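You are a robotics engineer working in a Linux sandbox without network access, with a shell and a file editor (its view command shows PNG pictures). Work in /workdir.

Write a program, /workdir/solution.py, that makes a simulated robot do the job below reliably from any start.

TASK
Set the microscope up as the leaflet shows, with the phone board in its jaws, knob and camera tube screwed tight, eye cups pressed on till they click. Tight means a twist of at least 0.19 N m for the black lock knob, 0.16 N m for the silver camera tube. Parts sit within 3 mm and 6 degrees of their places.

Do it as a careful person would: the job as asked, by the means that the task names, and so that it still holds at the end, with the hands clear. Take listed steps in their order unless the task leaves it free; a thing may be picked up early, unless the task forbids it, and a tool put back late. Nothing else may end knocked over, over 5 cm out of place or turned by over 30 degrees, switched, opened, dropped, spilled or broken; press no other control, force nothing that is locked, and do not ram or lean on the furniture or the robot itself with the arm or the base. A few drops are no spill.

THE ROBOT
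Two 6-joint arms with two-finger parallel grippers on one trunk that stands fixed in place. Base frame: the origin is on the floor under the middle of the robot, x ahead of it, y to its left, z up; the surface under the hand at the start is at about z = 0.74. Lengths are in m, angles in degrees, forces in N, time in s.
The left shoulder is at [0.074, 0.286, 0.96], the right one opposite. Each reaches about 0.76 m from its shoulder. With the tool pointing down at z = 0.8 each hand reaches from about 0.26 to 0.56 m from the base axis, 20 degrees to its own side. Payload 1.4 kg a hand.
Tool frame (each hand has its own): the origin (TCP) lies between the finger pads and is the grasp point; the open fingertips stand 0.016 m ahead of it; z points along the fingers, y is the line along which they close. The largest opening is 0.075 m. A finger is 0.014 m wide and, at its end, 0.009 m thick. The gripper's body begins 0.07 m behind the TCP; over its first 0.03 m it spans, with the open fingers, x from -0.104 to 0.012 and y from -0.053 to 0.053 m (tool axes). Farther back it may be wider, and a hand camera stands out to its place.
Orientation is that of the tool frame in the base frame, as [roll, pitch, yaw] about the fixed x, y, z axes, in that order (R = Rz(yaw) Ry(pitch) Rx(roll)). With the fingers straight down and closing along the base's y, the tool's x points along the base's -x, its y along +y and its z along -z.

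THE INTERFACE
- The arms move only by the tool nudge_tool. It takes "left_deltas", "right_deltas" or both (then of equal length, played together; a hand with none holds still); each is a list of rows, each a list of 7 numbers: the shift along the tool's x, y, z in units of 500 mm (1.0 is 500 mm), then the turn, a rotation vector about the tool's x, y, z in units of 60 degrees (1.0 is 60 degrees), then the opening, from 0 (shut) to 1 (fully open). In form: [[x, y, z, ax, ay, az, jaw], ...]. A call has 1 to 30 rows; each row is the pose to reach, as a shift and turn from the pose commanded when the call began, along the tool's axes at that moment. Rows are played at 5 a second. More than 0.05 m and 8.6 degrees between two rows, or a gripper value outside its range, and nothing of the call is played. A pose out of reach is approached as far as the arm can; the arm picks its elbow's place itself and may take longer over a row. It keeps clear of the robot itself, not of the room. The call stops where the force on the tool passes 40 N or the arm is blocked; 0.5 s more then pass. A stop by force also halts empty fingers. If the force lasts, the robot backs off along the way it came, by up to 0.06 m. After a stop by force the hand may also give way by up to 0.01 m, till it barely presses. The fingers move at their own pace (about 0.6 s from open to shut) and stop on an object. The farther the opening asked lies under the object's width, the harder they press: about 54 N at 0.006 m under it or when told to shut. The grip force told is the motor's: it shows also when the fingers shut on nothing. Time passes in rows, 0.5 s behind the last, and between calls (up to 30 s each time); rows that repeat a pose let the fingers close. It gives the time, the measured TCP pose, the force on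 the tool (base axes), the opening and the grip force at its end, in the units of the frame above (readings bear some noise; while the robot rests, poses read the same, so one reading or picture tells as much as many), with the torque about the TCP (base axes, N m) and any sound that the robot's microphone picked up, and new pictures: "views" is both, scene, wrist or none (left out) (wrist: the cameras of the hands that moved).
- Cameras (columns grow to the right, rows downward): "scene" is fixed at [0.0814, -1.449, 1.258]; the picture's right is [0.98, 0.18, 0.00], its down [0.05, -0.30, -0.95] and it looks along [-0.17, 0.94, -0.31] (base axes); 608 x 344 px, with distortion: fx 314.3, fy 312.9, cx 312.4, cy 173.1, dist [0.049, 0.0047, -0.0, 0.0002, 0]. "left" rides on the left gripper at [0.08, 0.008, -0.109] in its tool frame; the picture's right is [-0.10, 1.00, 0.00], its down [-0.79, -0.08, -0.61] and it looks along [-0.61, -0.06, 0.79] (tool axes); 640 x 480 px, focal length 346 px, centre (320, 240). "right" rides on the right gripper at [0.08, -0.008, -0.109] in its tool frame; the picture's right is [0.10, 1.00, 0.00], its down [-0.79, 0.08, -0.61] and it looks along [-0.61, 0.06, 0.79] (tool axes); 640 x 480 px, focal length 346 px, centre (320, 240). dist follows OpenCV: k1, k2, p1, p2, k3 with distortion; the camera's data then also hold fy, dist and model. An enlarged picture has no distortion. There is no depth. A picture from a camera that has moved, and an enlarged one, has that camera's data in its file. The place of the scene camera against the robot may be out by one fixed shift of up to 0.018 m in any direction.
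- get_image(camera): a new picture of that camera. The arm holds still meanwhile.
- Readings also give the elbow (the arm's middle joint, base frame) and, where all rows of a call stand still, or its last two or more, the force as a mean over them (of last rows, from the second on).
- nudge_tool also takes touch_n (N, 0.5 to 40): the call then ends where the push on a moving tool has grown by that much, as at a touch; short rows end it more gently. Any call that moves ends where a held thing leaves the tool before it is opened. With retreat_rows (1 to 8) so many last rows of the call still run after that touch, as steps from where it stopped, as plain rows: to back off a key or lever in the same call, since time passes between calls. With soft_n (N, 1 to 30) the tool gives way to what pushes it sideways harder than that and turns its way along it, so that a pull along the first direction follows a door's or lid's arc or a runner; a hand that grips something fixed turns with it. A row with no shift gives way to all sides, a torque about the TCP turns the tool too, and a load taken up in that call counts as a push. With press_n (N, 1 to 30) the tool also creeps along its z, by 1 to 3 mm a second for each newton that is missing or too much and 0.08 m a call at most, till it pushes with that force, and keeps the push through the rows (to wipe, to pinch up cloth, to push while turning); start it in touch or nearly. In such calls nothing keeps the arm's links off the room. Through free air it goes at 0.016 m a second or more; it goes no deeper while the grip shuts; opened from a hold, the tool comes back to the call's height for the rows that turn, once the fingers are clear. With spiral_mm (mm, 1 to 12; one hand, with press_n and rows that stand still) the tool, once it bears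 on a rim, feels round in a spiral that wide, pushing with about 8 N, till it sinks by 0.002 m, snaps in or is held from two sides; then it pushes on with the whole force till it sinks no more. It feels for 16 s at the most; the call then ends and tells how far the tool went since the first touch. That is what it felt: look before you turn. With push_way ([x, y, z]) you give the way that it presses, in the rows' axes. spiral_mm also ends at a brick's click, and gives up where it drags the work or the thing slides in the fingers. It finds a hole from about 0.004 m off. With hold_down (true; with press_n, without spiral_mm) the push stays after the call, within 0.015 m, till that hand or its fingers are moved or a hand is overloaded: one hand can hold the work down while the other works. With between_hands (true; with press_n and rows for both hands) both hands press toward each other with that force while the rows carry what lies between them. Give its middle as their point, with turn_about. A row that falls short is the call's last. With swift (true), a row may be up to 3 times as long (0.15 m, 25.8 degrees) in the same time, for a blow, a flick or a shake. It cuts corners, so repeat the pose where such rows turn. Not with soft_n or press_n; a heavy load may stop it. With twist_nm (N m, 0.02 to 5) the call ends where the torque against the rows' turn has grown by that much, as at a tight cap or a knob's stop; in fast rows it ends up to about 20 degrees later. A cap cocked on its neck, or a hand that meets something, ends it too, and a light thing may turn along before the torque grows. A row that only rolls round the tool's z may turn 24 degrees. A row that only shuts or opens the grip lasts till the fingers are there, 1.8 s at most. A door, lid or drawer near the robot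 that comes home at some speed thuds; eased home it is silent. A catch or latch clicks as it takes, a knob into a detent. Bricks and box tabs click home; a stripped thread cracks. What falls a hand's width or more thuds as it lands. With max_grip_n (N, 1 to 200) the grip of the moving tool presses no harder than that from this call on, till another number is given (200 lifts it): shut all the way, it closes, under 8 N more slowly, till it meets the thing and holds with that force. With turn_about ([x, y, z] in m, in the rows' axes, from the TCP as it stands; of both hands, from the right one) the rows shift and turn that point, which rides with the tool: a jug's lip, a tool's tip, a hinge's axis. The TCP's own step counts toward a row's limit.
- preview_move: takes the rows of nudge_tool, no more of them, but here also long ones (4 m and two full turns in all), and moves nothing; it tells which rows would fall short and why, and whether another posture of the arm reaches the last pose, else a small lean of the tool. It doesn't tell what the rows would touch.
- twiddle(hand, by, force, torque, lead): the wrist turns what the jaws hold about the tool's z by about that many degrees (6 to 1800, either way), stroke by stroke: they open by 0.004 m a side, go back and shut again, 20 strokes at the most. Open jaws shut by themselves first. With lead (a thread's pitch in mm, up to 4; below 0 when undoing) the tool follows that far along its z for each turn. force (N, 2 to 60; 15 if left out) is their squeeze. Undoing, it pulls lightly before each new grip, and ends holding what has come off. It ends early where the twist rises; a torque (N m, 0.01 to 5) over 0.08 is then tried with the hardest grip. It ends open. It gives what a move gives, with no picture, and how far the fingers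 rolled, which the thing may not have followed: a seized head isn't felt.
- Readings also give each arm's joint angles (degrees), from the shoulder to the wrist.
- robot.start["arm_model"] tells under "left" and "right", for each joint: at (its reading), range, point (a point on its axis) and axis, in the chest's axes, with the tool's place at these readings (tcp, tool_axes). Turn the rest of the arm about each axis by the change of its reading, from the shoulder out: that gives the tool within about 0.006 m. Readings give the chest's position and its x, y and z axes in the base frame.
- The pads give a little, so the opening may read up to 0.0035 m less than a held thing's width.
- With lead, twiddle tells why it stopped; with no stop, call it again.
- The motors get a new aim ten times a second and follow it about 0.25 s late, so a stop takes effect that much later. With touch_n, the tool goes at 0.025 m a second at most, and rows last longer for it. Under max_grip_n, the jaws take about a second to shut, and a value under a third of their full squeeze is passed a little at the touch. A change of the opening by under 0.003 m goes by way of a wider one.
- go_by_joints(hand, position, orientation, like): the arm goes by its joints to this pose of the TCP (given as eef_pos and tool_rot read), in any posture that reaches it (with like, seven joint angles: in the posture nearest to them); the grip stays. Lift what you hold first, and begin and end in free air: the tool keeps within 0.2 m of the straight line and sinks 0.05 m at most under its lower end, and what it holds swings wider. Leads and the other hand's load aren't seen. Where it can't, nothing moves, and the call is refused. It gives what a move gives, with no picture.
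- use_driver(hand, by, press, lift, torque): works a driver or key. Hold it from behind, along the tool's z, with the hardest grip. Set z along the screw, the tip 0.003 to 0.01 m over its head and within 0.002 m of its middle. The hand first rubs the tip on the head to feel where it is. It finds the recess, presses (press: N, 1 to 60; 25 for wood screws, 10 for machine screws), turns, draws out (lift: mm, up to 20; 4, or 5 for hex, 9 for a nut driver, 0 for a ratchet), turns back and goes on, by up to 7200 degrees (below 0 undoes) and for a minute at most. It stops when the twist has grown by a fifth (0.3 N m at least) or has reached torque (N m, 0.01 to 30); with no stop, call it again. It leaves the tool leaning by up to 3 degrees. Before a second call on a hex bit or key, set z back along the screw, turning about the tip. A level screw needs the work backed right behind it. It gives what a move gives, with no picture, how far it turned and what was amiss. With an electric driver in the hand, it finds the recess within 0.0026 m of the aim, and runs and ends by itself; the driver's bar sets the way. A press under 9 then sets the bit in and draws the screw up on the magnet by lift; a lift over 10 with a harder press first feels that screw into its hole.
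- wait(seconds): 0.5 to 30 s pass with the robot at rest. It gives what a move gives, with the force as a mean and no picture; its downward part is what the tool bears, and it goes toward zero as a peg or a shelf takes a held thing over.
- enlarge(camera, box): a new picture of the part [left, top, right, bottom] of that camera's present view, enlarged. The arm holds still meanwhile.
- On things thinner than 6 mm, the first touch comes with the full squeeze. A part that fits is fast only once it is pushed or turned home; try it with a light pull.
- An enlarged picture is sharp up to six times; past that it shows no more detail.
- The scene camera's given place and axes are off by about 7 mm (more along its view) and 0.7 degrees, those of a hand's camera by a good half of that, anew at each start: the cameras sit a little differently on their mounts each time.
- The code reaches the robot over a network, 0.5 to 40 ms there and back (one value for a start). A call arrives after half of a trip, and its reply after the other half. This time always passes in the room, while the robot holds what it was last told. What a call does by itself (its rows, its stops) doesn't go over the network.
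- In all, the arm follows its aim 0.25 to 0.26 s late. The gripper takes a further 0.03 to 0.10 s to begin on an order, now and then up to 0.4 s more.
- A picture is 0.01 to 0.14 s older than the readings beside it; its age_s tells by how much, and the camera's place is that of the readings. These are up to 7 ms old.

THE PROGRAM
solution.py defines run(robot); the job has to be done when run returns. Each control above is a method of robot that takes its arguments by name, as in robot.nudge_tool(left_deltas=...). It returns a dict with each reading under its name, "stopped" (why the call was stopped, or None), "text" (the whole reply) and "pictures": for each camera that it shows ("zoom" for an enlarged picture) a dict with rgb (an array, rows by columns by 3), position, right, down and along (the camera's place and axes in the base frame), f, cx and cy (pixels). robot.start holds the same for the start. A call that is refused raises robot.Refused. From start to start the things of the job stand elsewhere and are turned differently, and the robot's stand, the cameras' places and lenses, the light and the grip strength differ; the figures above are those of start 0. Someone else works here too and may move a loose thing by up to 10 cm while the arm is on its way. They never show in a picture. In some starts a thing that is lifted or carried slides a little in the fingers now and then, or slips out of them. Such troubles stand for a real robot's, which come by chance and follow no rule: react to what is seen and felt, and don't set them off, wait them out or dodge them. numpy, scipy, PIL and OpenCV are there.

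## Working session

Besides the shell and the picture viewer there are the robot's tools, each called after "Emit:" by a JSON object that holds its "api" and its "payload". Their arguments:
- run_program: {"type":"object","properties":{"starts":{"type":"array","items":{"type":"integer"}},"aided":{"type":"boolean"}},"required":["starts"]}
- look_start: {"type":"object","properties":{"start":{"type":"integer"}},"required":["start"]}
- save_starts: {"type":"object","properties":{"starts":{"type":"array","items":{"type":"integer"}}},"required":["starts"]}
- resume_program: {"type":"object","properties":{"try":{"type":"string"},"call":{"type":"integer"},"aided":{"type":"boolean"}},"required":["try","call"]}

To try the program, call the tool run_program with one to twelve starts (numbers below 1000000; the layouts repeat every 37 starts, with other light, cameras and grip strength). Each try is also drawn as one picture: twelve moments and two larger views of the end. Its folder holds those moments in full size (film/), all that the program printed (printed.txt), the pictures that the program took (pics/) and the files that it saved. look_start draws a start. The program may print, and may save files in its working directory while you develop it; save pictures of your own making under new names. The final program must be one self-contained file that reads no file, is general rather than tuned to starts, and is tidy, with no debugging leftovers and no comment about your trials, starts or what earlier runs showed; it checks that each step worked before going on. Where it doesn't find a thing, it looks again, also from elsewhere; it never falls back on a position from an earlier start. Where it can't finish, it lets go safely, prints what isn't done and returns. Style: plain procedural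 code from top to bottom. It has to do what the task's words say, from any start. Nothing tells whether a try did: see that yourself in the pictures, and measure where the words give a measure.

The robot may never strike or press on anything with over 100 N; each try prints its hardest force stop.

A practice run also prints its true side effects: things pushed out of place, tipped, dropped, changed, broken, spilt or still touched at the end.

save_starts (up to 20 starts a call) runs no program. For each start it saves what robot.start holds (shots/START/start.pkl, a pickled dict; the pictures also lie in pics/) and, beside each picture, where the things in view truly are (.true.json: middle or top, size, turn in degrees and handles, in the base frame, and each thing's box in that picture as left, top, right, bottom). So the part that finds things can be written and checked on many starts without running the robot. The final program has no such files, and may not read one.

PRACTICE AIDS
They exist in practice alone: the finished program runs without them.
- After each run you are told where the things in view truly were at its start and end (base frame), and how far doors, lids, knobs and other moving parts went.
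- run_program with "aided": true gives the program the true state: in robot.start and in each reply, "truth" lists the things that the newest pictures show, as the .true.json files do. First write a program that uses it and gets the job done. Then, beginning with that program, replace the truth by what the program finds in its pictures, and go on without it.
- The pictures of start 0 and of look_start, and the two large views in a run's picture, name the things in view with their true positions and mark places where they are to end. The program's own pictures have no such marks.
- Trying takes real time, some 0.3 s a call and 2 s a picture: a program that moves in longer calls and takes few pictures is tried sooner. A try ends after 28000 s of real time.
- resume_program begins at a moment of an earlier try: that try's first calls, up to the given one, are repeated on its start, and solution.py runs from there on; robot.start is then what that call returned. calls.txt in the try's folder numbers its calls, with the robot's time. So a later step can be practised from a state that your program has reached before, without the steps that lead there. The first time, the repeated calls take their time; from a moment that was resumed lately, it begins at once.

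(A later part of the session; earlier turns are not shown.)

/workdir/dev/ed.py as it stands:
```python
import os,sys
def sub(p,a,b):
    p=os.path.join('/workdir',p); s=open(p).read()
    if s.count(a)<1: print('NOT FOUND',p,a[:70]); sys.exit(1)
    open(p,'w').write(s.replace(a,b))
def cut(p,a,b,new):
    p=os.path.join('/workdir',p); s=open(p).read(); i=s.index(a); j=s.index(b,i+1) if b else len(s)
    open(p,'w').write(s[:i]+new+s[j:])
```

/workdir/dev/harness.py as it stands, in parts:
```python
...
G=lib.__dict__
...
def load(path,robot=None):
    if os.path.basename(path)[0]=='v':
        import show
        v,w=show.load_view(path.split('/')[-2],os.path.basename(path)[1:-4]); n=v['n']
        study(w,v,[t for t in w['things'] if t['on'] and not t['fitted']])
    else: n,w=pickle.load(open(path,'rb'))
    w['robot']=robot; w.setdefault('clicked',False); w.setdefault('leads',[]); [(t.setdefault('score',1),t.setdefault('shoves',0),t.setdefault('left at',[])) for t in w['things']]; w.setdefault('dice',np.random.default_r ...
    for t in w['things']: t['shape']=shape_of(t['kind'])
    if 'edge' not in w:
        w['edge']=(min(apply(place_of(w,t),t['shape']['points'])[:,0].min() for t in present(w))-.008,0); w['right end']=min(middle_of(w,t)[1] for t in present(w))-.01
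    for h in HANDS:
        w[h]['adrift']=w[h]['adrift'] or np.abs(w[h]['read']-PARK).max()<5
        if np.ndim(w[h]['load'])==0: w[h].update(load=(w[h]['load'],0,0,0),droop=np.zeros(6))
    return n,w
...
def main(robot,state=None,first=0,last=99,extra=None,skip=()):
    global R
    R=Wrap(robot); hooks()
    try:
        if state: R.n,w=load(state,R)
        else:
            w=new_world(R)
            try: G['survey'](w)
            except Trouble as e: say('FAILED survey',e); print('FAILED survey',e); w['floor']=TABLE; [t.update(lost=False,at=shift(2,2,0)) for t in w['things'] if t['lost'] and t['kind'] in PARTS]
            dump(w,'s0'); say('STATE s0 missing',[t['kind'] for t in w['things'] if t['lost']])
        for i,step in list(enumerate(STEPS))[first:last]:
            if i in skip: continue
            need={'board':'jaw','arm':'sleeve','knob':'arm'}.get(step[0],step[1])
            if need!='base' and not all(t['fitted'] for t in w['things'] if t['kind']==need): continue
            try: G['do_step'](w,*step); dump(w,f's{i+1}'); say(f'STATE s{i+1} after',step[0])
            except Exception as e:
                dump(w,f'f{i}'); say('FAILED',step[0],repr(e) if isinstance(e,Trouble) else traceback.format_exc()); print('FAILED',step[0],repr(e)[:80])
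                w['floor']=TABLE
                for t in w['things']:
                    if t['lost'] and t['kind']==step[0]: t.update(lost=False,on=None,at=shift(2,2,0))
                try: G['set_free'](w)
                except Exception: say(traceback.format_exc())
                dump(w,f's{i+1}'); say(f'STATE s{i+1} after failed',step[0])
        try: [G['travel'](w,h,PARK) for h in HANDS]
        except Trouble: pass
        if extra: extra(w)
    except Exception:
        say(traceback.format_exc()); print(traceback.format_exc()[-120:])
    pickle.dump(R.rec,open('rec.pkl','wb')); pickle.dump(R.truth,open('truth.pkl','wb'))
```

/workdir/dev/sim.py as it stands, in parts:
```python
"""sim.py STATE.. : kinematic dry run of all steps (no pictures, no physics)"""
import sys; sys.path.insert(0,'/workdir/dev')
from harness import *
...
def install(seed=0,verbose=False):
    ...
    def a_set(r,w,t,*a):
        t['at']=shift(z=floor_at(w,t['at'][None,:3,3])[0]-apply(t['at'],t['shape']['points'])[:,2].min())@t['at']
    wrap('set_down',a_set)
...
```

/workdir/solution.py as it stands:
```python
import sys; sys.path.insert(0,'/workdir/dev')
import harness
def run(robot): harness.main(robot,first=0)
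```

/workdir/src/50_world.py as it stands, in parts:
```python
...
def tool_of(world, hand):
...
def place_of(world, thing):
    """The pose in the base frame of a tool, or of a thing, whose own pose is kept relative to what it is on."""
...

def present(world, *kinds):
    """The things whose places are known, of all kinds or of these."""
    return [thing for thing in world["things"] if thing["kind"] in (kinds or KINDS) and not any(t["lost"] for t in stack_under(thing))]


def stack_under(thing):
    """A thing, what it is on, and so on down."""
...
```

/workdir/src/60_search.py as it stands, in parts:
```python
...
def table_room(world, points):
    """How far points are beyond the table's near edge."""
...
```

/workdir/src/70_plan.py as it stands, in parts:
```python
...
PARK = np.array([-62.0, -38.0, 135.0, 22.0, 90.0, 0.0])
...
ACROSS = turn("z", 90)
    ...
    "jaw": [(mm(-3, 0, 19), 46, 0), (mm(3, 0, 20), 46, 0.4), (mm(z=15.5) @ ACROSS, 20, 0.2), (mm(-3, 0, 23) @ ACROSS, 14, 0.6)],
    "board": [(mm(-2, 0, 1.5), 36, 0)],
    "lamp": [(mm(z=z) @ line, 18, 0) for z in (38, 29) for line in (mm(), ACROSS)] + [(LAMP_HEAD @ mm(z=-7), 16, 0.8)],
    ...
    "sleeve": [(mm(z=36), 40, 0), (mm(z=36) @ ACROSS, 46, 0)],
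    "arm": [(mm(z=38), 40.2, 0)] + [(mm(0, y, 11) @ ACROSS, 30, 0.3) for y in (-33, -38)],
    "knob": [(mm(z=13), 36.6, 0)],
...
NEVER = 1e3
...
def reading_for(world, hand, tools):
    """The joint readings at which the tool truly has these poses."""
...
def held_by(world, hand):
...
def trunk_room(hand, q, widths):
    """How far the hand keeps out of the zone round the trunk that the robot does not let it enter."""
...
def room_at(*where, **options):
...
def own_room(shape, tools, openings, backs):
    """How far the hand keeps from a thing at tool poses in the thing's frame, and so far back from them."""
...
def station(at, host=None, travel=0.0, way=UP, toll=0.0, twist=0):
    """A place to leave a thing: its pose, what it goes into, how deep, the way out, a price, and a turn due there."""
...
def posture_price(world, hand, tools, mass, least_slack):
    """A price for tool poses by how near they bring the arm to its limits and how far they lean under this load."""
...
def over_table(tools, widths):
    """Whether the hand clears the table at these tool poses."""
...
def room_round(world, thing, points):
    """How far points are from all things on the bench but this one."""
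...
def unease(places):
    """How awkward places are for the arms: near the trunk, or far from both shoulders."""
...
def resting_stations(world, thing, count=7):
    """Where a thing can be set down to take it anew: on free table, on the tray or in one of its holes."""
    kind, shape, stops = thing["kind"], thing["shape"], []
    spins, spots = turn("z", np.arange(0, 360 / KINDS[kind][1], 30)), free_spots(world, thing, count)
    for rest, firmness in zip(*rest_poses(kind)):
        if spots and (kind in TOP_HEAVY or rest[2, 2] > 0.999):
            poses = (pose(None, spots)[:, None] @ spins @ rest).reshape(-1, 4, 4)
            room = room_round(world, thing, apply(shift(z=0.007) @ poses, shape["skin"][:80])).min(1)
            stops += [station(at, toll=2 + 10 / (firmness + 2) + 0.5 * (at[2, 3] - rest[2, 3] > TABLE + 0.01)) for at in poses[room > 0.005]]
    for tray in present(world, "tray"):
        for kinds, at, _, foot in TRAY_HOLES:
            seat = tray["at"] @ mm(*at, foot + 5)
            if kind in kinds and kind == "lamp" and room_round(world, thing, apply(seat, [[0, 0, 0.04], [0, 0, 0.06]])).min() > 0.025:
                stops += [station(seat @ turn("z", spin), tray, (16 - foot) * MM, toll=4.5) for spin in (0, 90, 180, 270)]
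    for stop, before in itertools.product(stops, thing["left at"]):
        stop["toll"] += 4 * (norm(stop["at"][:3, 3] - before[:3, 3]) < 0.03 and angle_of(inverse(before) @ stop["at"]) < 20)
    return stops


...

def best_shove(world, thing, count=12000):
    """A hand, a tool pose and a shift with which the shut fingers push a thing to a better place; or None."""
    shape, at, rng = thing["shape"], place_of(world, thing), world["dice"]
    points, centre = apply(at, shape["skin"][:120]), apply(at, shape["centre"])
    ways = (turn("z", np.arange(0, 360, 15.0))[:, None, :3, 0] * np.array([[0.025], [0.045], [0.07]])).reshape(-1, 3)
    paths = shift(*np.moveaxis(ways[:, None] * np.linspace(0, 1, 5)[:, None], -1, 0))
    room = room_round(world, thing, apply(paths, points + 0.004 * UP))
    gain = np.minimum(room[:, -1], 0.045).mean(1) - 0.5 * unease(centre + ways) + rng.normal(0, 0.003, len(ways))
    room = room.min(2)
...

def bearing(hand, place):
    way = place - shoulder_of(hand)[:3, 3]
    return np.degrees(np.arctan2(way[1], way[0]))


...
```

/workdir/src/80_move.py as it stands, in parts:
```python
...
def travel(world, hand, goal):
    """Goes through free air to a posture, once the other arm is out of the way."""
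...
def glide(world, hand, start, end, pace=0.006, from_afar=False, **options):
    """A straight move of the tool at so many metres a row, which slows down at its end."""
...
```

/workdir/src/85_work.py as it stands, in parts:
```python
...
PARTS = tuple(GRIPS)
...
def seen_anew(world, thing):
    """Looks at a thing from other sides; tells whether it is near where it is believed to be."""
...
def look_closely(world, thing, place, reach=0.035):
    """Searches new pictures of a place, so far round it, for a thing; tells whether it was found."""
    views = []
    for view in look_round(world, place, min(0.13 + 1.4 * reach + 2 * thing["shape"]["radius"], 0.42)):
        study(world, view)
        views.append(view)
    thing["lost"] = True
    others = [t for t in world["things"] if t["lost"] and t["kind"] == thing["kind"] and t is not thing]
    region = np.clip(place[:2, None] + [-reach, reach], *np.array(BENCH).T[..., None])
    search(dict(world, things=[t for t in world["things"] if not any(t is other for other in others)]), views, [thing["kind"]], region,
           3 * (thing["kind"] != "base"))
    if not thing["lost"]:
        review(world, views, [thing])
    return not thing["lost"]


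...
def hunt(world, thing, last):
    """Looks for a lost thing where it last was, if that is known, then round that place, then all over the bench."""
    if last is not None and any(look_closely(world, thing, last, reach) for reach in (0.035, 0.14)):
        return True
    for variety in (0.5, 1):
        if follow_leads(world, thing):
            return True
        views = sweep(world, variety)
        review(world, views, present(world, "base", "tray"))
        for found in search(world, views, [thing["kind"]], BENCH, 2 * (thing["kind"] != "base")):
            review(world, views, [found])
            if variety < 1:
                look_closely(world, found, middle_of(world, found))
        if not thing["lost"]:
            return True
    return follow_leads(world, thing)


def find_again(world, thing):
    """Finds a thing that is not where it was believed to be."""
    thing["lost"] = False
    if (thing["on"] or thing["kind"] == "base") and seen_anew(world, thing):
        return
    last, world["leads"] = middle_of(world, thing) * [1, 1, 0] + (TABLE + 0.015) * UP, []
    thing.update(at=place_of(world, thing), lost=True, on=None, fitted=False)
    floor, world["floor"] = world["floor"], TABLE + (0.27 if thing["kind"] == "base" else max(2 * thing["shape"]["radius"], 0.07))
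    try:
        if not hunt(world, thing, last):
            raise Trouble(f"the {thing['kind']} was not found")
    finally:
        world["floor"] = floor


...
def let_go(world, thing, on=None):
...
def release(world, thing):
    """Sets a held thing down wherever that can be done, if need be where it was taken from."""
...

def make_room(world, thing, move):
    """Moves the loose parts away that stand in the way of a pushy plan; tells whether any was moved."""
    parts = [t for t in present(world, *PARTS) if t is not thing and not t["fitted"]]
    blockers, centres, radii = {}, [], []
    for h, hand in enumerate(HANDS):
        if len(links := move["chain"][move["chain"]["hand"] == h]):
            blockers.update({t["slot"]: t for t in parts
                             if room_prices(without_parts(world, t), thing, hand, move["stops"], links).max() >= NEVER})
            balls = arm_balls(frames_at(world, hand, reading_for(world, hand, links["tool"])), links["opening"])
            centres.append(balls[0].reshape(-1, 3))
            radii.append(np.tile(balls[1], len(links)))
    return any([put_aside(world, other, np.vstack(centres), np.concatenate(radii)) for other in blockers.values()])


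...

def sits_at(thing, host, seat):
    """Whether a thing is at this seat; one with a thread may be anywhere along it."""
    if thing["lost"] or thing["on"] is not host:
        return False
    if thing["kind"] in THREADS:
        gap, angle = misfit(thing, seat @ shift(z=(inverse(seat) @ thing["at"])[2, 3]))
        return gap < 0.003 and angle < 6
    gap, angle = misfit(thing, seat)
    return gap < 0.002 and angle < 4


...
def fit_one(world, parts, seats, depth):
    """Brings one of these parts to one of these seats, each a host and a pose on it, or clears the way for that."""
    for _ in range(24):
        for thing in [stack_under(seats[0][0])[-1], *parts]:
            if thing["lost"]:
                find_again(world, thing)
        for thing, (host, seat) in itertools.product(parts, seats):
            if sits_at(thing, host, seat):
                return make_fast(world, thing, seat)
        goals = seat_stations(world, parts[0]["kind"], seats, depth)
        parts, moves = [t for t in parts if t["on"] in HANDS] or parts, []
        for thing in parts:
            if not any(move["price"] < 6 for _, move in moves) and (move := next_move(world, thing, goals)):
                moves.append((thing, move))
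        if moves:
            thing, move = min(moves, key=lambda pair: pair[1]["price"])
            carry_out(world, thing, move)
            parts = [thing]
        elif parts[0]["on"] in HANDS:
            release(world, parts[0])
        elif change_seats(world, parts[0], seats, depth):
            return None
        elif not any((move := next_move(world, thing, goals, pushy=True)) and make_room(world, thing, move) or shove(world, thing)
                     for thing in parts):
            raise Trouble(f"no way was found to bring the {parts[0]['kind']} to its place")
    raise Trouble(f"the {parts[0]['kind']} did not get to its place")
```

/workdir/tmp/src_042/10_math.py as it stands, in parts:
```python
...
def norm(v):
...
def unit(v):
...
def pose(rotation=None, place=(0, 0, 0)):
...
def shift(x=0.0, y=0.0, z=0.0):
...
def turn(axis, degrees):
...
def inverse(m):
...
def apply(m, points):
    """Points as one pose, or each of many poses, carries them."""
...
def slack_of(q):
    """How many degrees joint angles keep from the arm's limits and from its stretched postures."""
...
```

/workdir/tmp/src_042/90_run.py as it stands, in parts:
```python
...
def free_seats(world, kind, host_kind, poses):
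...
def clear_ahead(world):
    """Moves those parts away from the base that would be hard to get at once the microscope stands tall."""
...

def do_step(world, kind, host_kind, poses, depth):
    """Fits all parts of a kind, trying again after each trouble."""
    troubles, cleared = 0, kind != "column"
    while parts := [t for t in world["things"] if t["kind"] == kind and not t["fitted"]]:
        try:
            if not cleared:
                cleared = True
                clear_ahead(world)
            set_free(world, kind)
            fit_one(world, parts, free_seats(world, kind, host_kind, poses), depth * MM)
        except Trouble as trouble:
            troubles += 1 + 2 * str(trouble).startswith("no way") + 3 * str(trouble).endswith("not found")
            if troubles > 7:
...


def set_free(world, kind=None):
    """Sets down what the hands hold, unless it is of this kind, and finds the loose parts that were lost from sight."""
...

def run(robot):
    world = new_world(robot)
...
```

```bash
cd /workdir; cp -r src tmp/src_043pre; cat > tmp/e5.py <<'E'
import sys; sys.path.insert(0,'/workdir/dev')
from ed import *
P='/workdir/src/70_plan.py'; W='/workdir/src/85_work.py'; R='/workdir/src/90_run.py'
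sub(P,'''    "board": [(mm(-2, 0, 1.5), 36, 0)],''','''    "board": [(mm(-2, 0, 1.5), 36, 0), (mm(-5, 0, 4), 35.5, 7)],''')
sub(P,'''[(mm(0, y, 11) @ ACROSS, 30, 0.3) for y in (-33, -38)],''','''[(mm(0, y, 11) @ ACROSS, 30, price) for y, price in ((-33, 0.3), (-38, 0.3), (-49, 1.5), (-58, 3))],''')
sub(P,'''    for stop, before in itertools.product(stops, thing["left at"]):''','''    for stand in present(world, "stand") if kind == "board" else ():
        stops += [station(stand["at"] @ mm(z=STAND_HEIGHT) @ turn("z", spin), toll=3) for spin in range(0, 360, 15)]
    for stop, before in itertools.product(stops, thing["left at"]):''')
sub(P,'''on free table, on the tray or in one of its holes."""''','''on free table, on the tray or in one of its holes, or on its stand."""''')
cut(P,'def best_shove(','def bearing(','''def shove_ways(world, thing):
    """The shifts over the table that are free for a thing, and how much room and ease it has at the end of each."""
    at = place_of(world, thing)
    points, centre = apply(at, thing["shape"]["skin"][:120]), apply(at, thing["shape"]["centre"])
    ways = (turn("z", np.arange(0, 360, 15.0))[:, None, :3, 0] * np.array([[0.025], [0.045], [0.07], [0.11]])).reshape(-1, 3)
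    paths = shift(*np.moveaxis(ways[:, None] * np.linspace(0, 1, 7)[:, None], -1, 0))
    room, ends = room_round(world, thing, apply(paths, points + 0.004 * UP)), centre + ways
    gain = np.minimum(room[:, -1], 0.045).mean(1) - 0.5 * unease(ends) - 0.05 * norm(ways) + world["dice"].normal(0, 0.002, len(ways))
    room = room.min(2)
    free = (room.min(1) > np.minimum(room[:, 0], 0.002) - 0.002) & (ends[:, 1] > min(centre[1], world["right end"])) & \\
        (table_room(world, ends) > min(table_room(world, centre) - 0.005, 0.05)) & (ends[:, 0] > min(centre[0] - 0.005, 0.28))
    return ways[free], gain[free]


def poses_beside(world, thing, hand, count=60000):
    """Tool poses at which the shut fingers can come down close beside a thing."""
    shape, at, rng = thing["shape"], place_of(world, thing), world["dice"]
    points = apply(at, shape["skin"])
    spins = turn("z", rng.uniform(0, 360, (3, count)))
    tips = rng.choice(points, count) + spins[0, :, :3, 0] * rng.uniform(0.009, 0.028, (count, 1))
    tips[:, 2] = np.clip(tips[:, 2] - 0.005, points[:, 2].min() + 0.005, points[:, 2].min() + 0.02)
    tools = pose(None, tips) @ spins[1] @ turn("y", 180 - rng.uniform(0, 55, count)) @ spins[2] @ mm(z=-14)
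    tools = tools[over_table(tools, 0)]
    q = reading_for(world, hand, tools)
    free = slack_of(q) > 3
    free[free] = trunk_room(hand, q[free], 0.0) > 0.001
    tools = tools[free][:4000]
    for up, least in ((0, 0.002), (0.012, 0.002), (0.04, 0.008)):
        if len(tools):
            raised = shift(z=up) @ tools
            q, gap = reading_for(world, hand, raised), own_room(shape, inverse(at) @ raised, 0, [0])
            tools = tools[(gap > 0.003) & (up + 0.008 > gap * (up == 0)) & (slack_of(q) > 3) & (room_at(world, hand, q, 0.0, thing, far=0.01) > least)]
    return tools[:500]


def best_shove(world, thing):
    """A hand, a tool pose and a shift with which the shut fingers push a thing to a better place; or None."""
    shape, at, (ways, gains) = thing["shape"], place_of(world, thing), shove_ways(world, thing)
    best = (NEVER, None)
    for hand in HANDS if len(ways) else ():
        if not len(tools := poses_beside(world, thing, hand)):
            continue
        bites = np.array([own_room(shape, inverse(at) @ pose(None, 0.011 * unit(way)) @ tools, 0, [0]) for way in ways])
        way, tool = np.nonzero(bites < -0.002)
        off_centre = np.abs(np.cross(apply(tools[tool], [0, 0, 0.012]) - apply(at, shape["centre"]), unit(ways[way]))[:, 2])
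        prices = 100 * (off_centre - gains[way]) + posture_price(world, hand, tools, 0, 3)[tool] / 2
        for some in np.array_split(np.argsort(prices)[:6000], 10) if len(prices) >= 10 else ():
            for part, up, least in ((1, 0, 0.001), (0.66, 0, 0.001), (0.33, 0, 0.001), (1, 0.04, 0.005)):
                if len(some := some[prices[some] < best[0]]):
                    q = reading_for(world, hand, pose(None, part * ways[way[some]] + up * UP) @ tools[tool[some]])
                    some = some[(slack_of(q) > 3) & (room_at(world, hand, q, 0.0, thing, far=0.01) > least)]
            if len(some):
                best = prices[some[0]], (hand, tools[tool[some[0]]], ways[way[some[0]]])
    return best[1]


''')
sub(W,'''    if (thing["on"] or thing["kind"] == "base") and seen_anew(world, thing):''','''    if (thing["on"] or thing["kind"] not in PARTS) and seen_anew(world, thing):''')
sub(W,'''           3 * (thing["kind"] != "base"))''','''           3 * (thing["kind"] in PARTS))''')
sub(W,'''BENCH, 2 * (thing["kind"] != "base")):''','''BENCH, 2 * (thing["kind"] in PARTS)):''')
sub(W,'''def sits_at(thing, host, seat):
    """Whether a thing is at this seat; one with a thread may be anywhere along it."""''','''def sits_at(world, thing, host, seat):
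    """Whether a thing is at this seat; one with a thread may be anywhere along it."""''')
sub(W,'''    return gap < 0.002 and angle < 4''','''    return gap < (0.0012 if thing["kind"] == "cup" and not world["clicked"] else 0.002) and angle < 4''')
sub(W,'if sits_at(thing, host, seat):','if sits_at(world, thing, host, seat):')
sub(W,'''        for thing in [stack_under(seats[0][0])[-1], *parts]:
            if thing["lost"]:''','''        for thing in [*things_of(world, "base", "tray"), *parts]:
            if thing["lost"]:''')
sub('/workdir/src/50_world.py','''def present(world, *kinds):
    """The things whose places are known, of all kinds or of these."""
    return [thing for thing in world["things"] if thing["kind"] in (kinds or KINDS) and not any(t["lost"] for t in stack_under(thing))]''','''def things_of(world, *kinds):
    return [thing for thing in world["things"] if thing["kind"] in kinds]


def present(world, *kinds):
    """The things whose places are known, of all kinds or of these."""
    return [thing for thing in things_of(world, *kinds or KINDS) if not any(t["lost"] for t in stack_under(thing))]''')
cut(R,'def do_step(','def run(','''def set_free(world, kind):
    """Sets down what the hands hold, unless it is of this kind, and finds the things that were lost from sight."""
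    for thing in things_of(world, "base", "tray", *PARTS):
        if thing["on"] in HANDS and thing["kind"] != kind:
            release(world, thing)
        if thing["lost"]:
            find_again(world, thing)


def do_step(world, kind, host_kind, poses, depth):
    """Fits all parts of a kind, trying again after each trouble."""
    troubles, cleared = 0, kind != "column"
    while parts := [thing for thing in things_of(world, kind) if not thing["fitted"]]:
        try:
            set_free(world, kind)
            if not cleared:
                cleared = True
                clear_ahead(world)
            fit_one(world, parts, free_seats(world, kind, host_kind, poses), depth * MM)
        except (Trouble, world["robot"].Refused, ValueError) as trouble:
            troubles += 1 + 2 * str(trouble).startswith("no way") + 3 * str(trouble).endswith("not found")
            if troubles > 8:
                raise
            print(f"Trying again: {trouble}.")


def stand_clear(world):
    """Sets down what the hands may still hold and takes them away from the bench."""
    for hand in sorted(HANDS, key=lambda hand: -np.abs(world[hand]["read"] - PARK).max()):
        for attempt in range(2):
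            try:
                if thing := held_by(world, hand):
                    (release, lay_down)[attempt](world, thing)
                travel(world, hand, PARK)
            except (Trouble, world["robot"].Refused, ValueError) as trouble:
                print(f"While clearing the {hand} hand: {trouble}.")


''')
sub(R,'''    except Trouble as trouble:
        print(f"Not done: {trouble}.")''','''    except (Trouble, robot.Refused, ValueError) as trouble:
        print(f"Giving up: {trouble}.")
    stand_clear(world)
    missing = [thing["kind"] for thing in things_of(world, *PARTS) if not thing["fitted"]]
    print(f"Not fitted: {', '.join(missing)}." if missing else "The microscope is set up.")''')
sub(W,'''def make_room(''','''def lay_down(world, thing):
    """Lowers a held thing straight down till it touches something, and lets go."""
    lowest = apply(place_of(world, thing), thing["shape"]["points"])[:, 2].min()
    tool = tool_of(world, thing["on"])
    glide(world, thing["on"], tool, shift(z=TABLE - lowest) @ tool, touch_n=8)
    let_go(world, thing)


def make_room(''')
sub('/workdir/dev/harness.py',"try: G['set_free'](w)","try: G['stand_clear'](w)")
sub('/workdir/dev/sim.py',"        t['at']=shift(z=floor_at","        if t['kind']!='board': t['at']=shift(z=floor_at")
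sub('/workdir/dev/harness.py',"w['robot']=robot;","w['robot']=robot or type('R',(),{'Refused':KeyError});")
E
python tmp/e5.py; (python dev/sim.py -v -s3 tmp/dry16_f3.pkl tmp/dry1_f3.pkl > tmp/simA.txt 2>&1 &  python dev/sim.py -v -s1,2 tmp/dry14_f1.pkl >tmp/simB.txt 2>&1; python dev/sim.py -v -s6 tmp/dry1_6.pkl >>tmp/simB.txt 2>&1; wait); cat tmp/simA.txt tmp/simB.txt
```

```text
 MOVE lamp None 5.4s
 MOVE lamp None 4.6s
 MOVE lamp None 5.7s
SHOVE lamp 242.8 -41.7
 MOVE lamp (left, 28.7, 202.0 -28.7, tilt, 9, rest, 93) 4.7s
skew 18.0
 MOVE lamp (left, 20.4, 517.5 223.7, tilt, 8, rest, 90) 3.9s
 MOVE lamp (left, 13.3, 515.0 223.9, tilt, 45, rest, 90) 1.8s
 MOVE lamp (left, 10.5, 404.0 202.5, tilt, 45, rest, 0) 1.5s
 MOVE lamp (left, 5.7, 404.0 202.5, tilt, 0, rest, 0) 1.4s
 MOVE lamp (left, 5.5, 404.0 202.5, tilt, 0, rest, 0) 1.0s
 MOVE lamp (left, 0.9, 404.0 202.5, tilt, 37, rest, 0) 0.1s
 MOVE lamp (left, 0.4, goal, tilt, 37, rest, 0) 0.2s
tmp/dry16_f3.pkl 37s rows 600 calls 46: lamp+2 37s [SHOVE lamp 242.8 -41.7, skew 18.0]
 MOVE lamp None 1.0s
 MOVE lamp None 0.7s
 MOVE lamp None 0.8s
noshove lamp 713.7 87.8
no way was found to 
 MOVE lamp None 0.9s
 MOVE lamp None 0.8s
 MOVE lamp None 0.8s
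noshove lamp 713.7 87.8
no way was found to 
 MOVE lamp None 0.8s
 MOVE lamp None 0.8s
 MOVE lamp None 0.7s
SHOVE lamp 733.6 93.0
 MOVE lamp None 0.7s
 MOVE lamp None 0.7s
 MOVE lamp None 0.9s
noshove lamp 731.5 92.6
tmp/dry1_f3.pkl 14s rows 103 calls 5: lamp 14s [noshove lamp 713.7 87.8, no way was found to , SHOVE lamp 733.6 93.0, noshove lamp 731.5 92.6, FAILED]
 MOVE jaw None 9.2s
 MOVE jaw None 7.3s
 MOVE jaw None 9.8s
SHOVE jaw 235.3 28.7
 MOVE jaw None 9.2s
 MOVE jaw None 8.1s
 MOVE jaw None 8.9s
SHOVE jaw 236.5 -65.2
 MOVE jaw (left, 13.1, 236.4 -53.2, tilt, 39, rest, 89) 7.9s
 MOVE jaw (left, 11.2, 342.2 28.2, tilt, 37, rest, 90) 7.0s
 MOVE jaw (right, 7.9, 342.8 28.9, tilt, 52, rest, 90) 3.9s
 MOVE jaw (right, 5.5, 305.0 -330.2, tilt, 38, rest, 0) 2.9s
 MOVE jaw (right, 1.7, 304.6 -330.6, tilt, 7, rest, 0) 0.2s
 MOVE jaw (right, 0.3, goal, tilt, 7, rest, 0) 0.1s
 MOVE board (right, 24.9, 263.9 -556.3, tilt, 22, rest, 0) 3.0s
 MOVE board (right, 18.4, 264.8 -555.7, tilt, 21, rest, 0) 1.1s
 MOVE board (right, 10.1, 265.7 -555.1, tilt, 8, rest, 0) 0.4s
LIMIT glide -48.0 21.5 116.8 44.4 82.7 -118.2
 MOVE board (right, 0.1, goal, tilt, 8, rest, 0) 0.1s
tmp/dry14_f1.pkl 89s rows 688 calls 55: jaw+1 82s [SHOVE jaw 235.3 28.7, SHOVE jaw 236.5 -65.2]; board+1 [LIMIT glide -48.0 21.5 116.8 44.4 82.7 -118.2]
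 MOVE arm (right, 4.5, 673.5 -519.2, tilt, 45, rest, 0) 0.5s
 MOVE arm (right, 0.5, goal, tilt, 45, rest, 0) 0.1s
tmp/dry1_6.pkl 1s rows 112 calls 10: 
```

```bash
cd /workdir; cat > tmp/e6.py <<'E'
import sys; sys.path.insert(0,'/workdir/dev')
from ed import *
P='/workdir/src/70_plan.py'
cut(P,'def poses_beside(','    tools = tools[free][:4000]','''def poses_beside(world, thing, hand, count=30000):
    """Tool poses at which the shut fingers can come down close beside a thing; leans that reach it are tried more often."""
    shape, at, rng = thing["shape"], place_of(world, thing), world["dice"]
    points, spins = apply(at, shape["skin"]), turn("z", rng.uniform(0, 360, (3, count)))
    tools = spins[1] @ turn("y", 180 - rng.uniform(0, 55, count)) @ spins[2]
    for _ in range(3):
        tips = rng.choice(points, count) + spins[0, :, :3, 0] * rng.uniform(0.009, 0.028, (count, 1))
        tips[:, 2] = np.clip(tips[:, 2] - 0.005, points[:, 2].min() + 0.005, points[:, 2].min() + 0.02)
        leans = rng.choice(tools, count)[:, :3, :3] @ Rotation.from_rotvec(rng.normal(0, 0.07, (count, 3))).as_matrix()
        tools = pose(leans, tips) @ mm(z=-14)
        q = reading_for(world, hand, tools)
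        free = (slack_of(q) > 3) & over_table(tools, 0)
        free[free] = trunk_room(hand, q[free], 0.0) > 0.001
        if not len(tools := tools[free][:4000]):
            break
''')
sub(P,"    tools = tools[free][:4000]\n    for up","    for up")
sub(P,'''    room = room.min(2)
    free = (room.min(1) >''','''    gain -= np.minimum(room[0, 0], 0.045).mean() - 0.5 * unease(centre)
    room = room.min(2)
    free = (gain > -0.008) & (room.min(1) >''')
sub(P,'and how much room and ease it has at the end of each."""','and how much room and ease it gains by each."""')
E
python tmp/e6.py; (python dev/sim.py -v -s3 tmp/dry1_f3.pkl  > tmp/simA.txt 2>&1 &  SEED=1 python dev/sim.py -s3 tmp/dry16_f3.pkl >tmp/simB.txt 2>&1; wait); cat tmp/simA.txt tmp/simB.txt
```

```text
 MOVE lamp None 1.8s
 MOVE lamp None 1.0s
 MOVE lamp None 1.0s
SHOVE lamp 713.8 109.0
 MOVE lamp None 1.0s
 MOVE lamp None 1.0s
 MOVE lamp None 1.0s
SHOVE lamp 657.4 93.2
 MOVE lamp (left, 32.6, 698.2 88.3, tilt, 39, rest, 90) 2.3s
skew 21.4
 MOVE lamp (left, 21.7, 465.7 25.0, tilt, 37, rest, 90) 2.1s
 MOVE lamp (left, 13.7, 466.2 25.4, tilt, 53, rest, 90) 1.6s
 MOVE lamp (left, 11.1, 566.8 182.9, tilt, 38, rest, 0) 1.1s
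 MOVE lamp (left, 5.9, 566.8 182.9, tilt, 38, rest, 0) 0.9s
 MOVE lamp (left, 5.4, 562.0 22.9, tilt, 38, rest, 0) 0.7s
 MOVE lamp (right, 0.7, 562.0 22.9, tilt, 38, rest, 0) 0.1s
 MOVE lamp (right, 0.2, goal, tilt, 37, rest, 0) 0.1s
tmp/dry1_f3.pkl 23s rows 563 calls 48: lamp+2 23s [SHOVE lamp 713.8 109.0, SHOVE lamp 657.4 93.2, skew 21.4]
tmp/dry16_f3.pkl 38s rows 498 calls 44: lamp+2 38s [SHOVE lamp 233.5 -53.4, skew 18.0]
```

```bash
cd /workdir; for d in runs/042_*; do echo $d $(tail -1 $d/log.txt | cut -d' ' -f1-2) end $(stat -c %y $d/log.txt | cut -c12-19) $(ls $d/pics | wc -l); done; cat dev/stub.sh; df -h . | tail -1
```

```text
runs/042_start0 [656 2814s] end 17:36:28 396
runs/042_start1 [512 2633s] end 17:31:24 382
runs/042_start10 [834 4690s] end 18:05:41 536
runs/042_start16 [1000 4645s] end 18:05:23 442
runs/042_start19 [403 2168s] end 17:23:39 226
runs/042_start3 [1734 6557s] end 18:36:48 966
runs/042_start4 [333 2343s] end 17:27:33 200
runs/042_start5 [434 2830s] end 17:35:10 242
runs/042_start6 [82 699s] end 16:59:38 74
runs/042_start7 [600 2849s] end 17:36:00 426
runs/042_start8 [735 3452s] end 17:46:03 332
runs/042_start9 [432 2217s] end 17:24:55 256
#!/bin/bash
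# stub.sh "args" : dev solution
printf "import sys; sys.path.insert(0,'/workdir/dev')\nimport harness\ndef run(robot): harness.main(robot,$1)\n" > /workdir/solution.py
/dev/vda        252G  7.3G   74G   9% /
```

```bash
cd /workdir
dev/stub.sh "first=0"; (for i in $(seq 1 12); do sleep 150; top -b -n 1 | head -18 | cut -c1-90; done > tmp/top.txt 2>&1 &) ; echo ok
```

```text
ok
```

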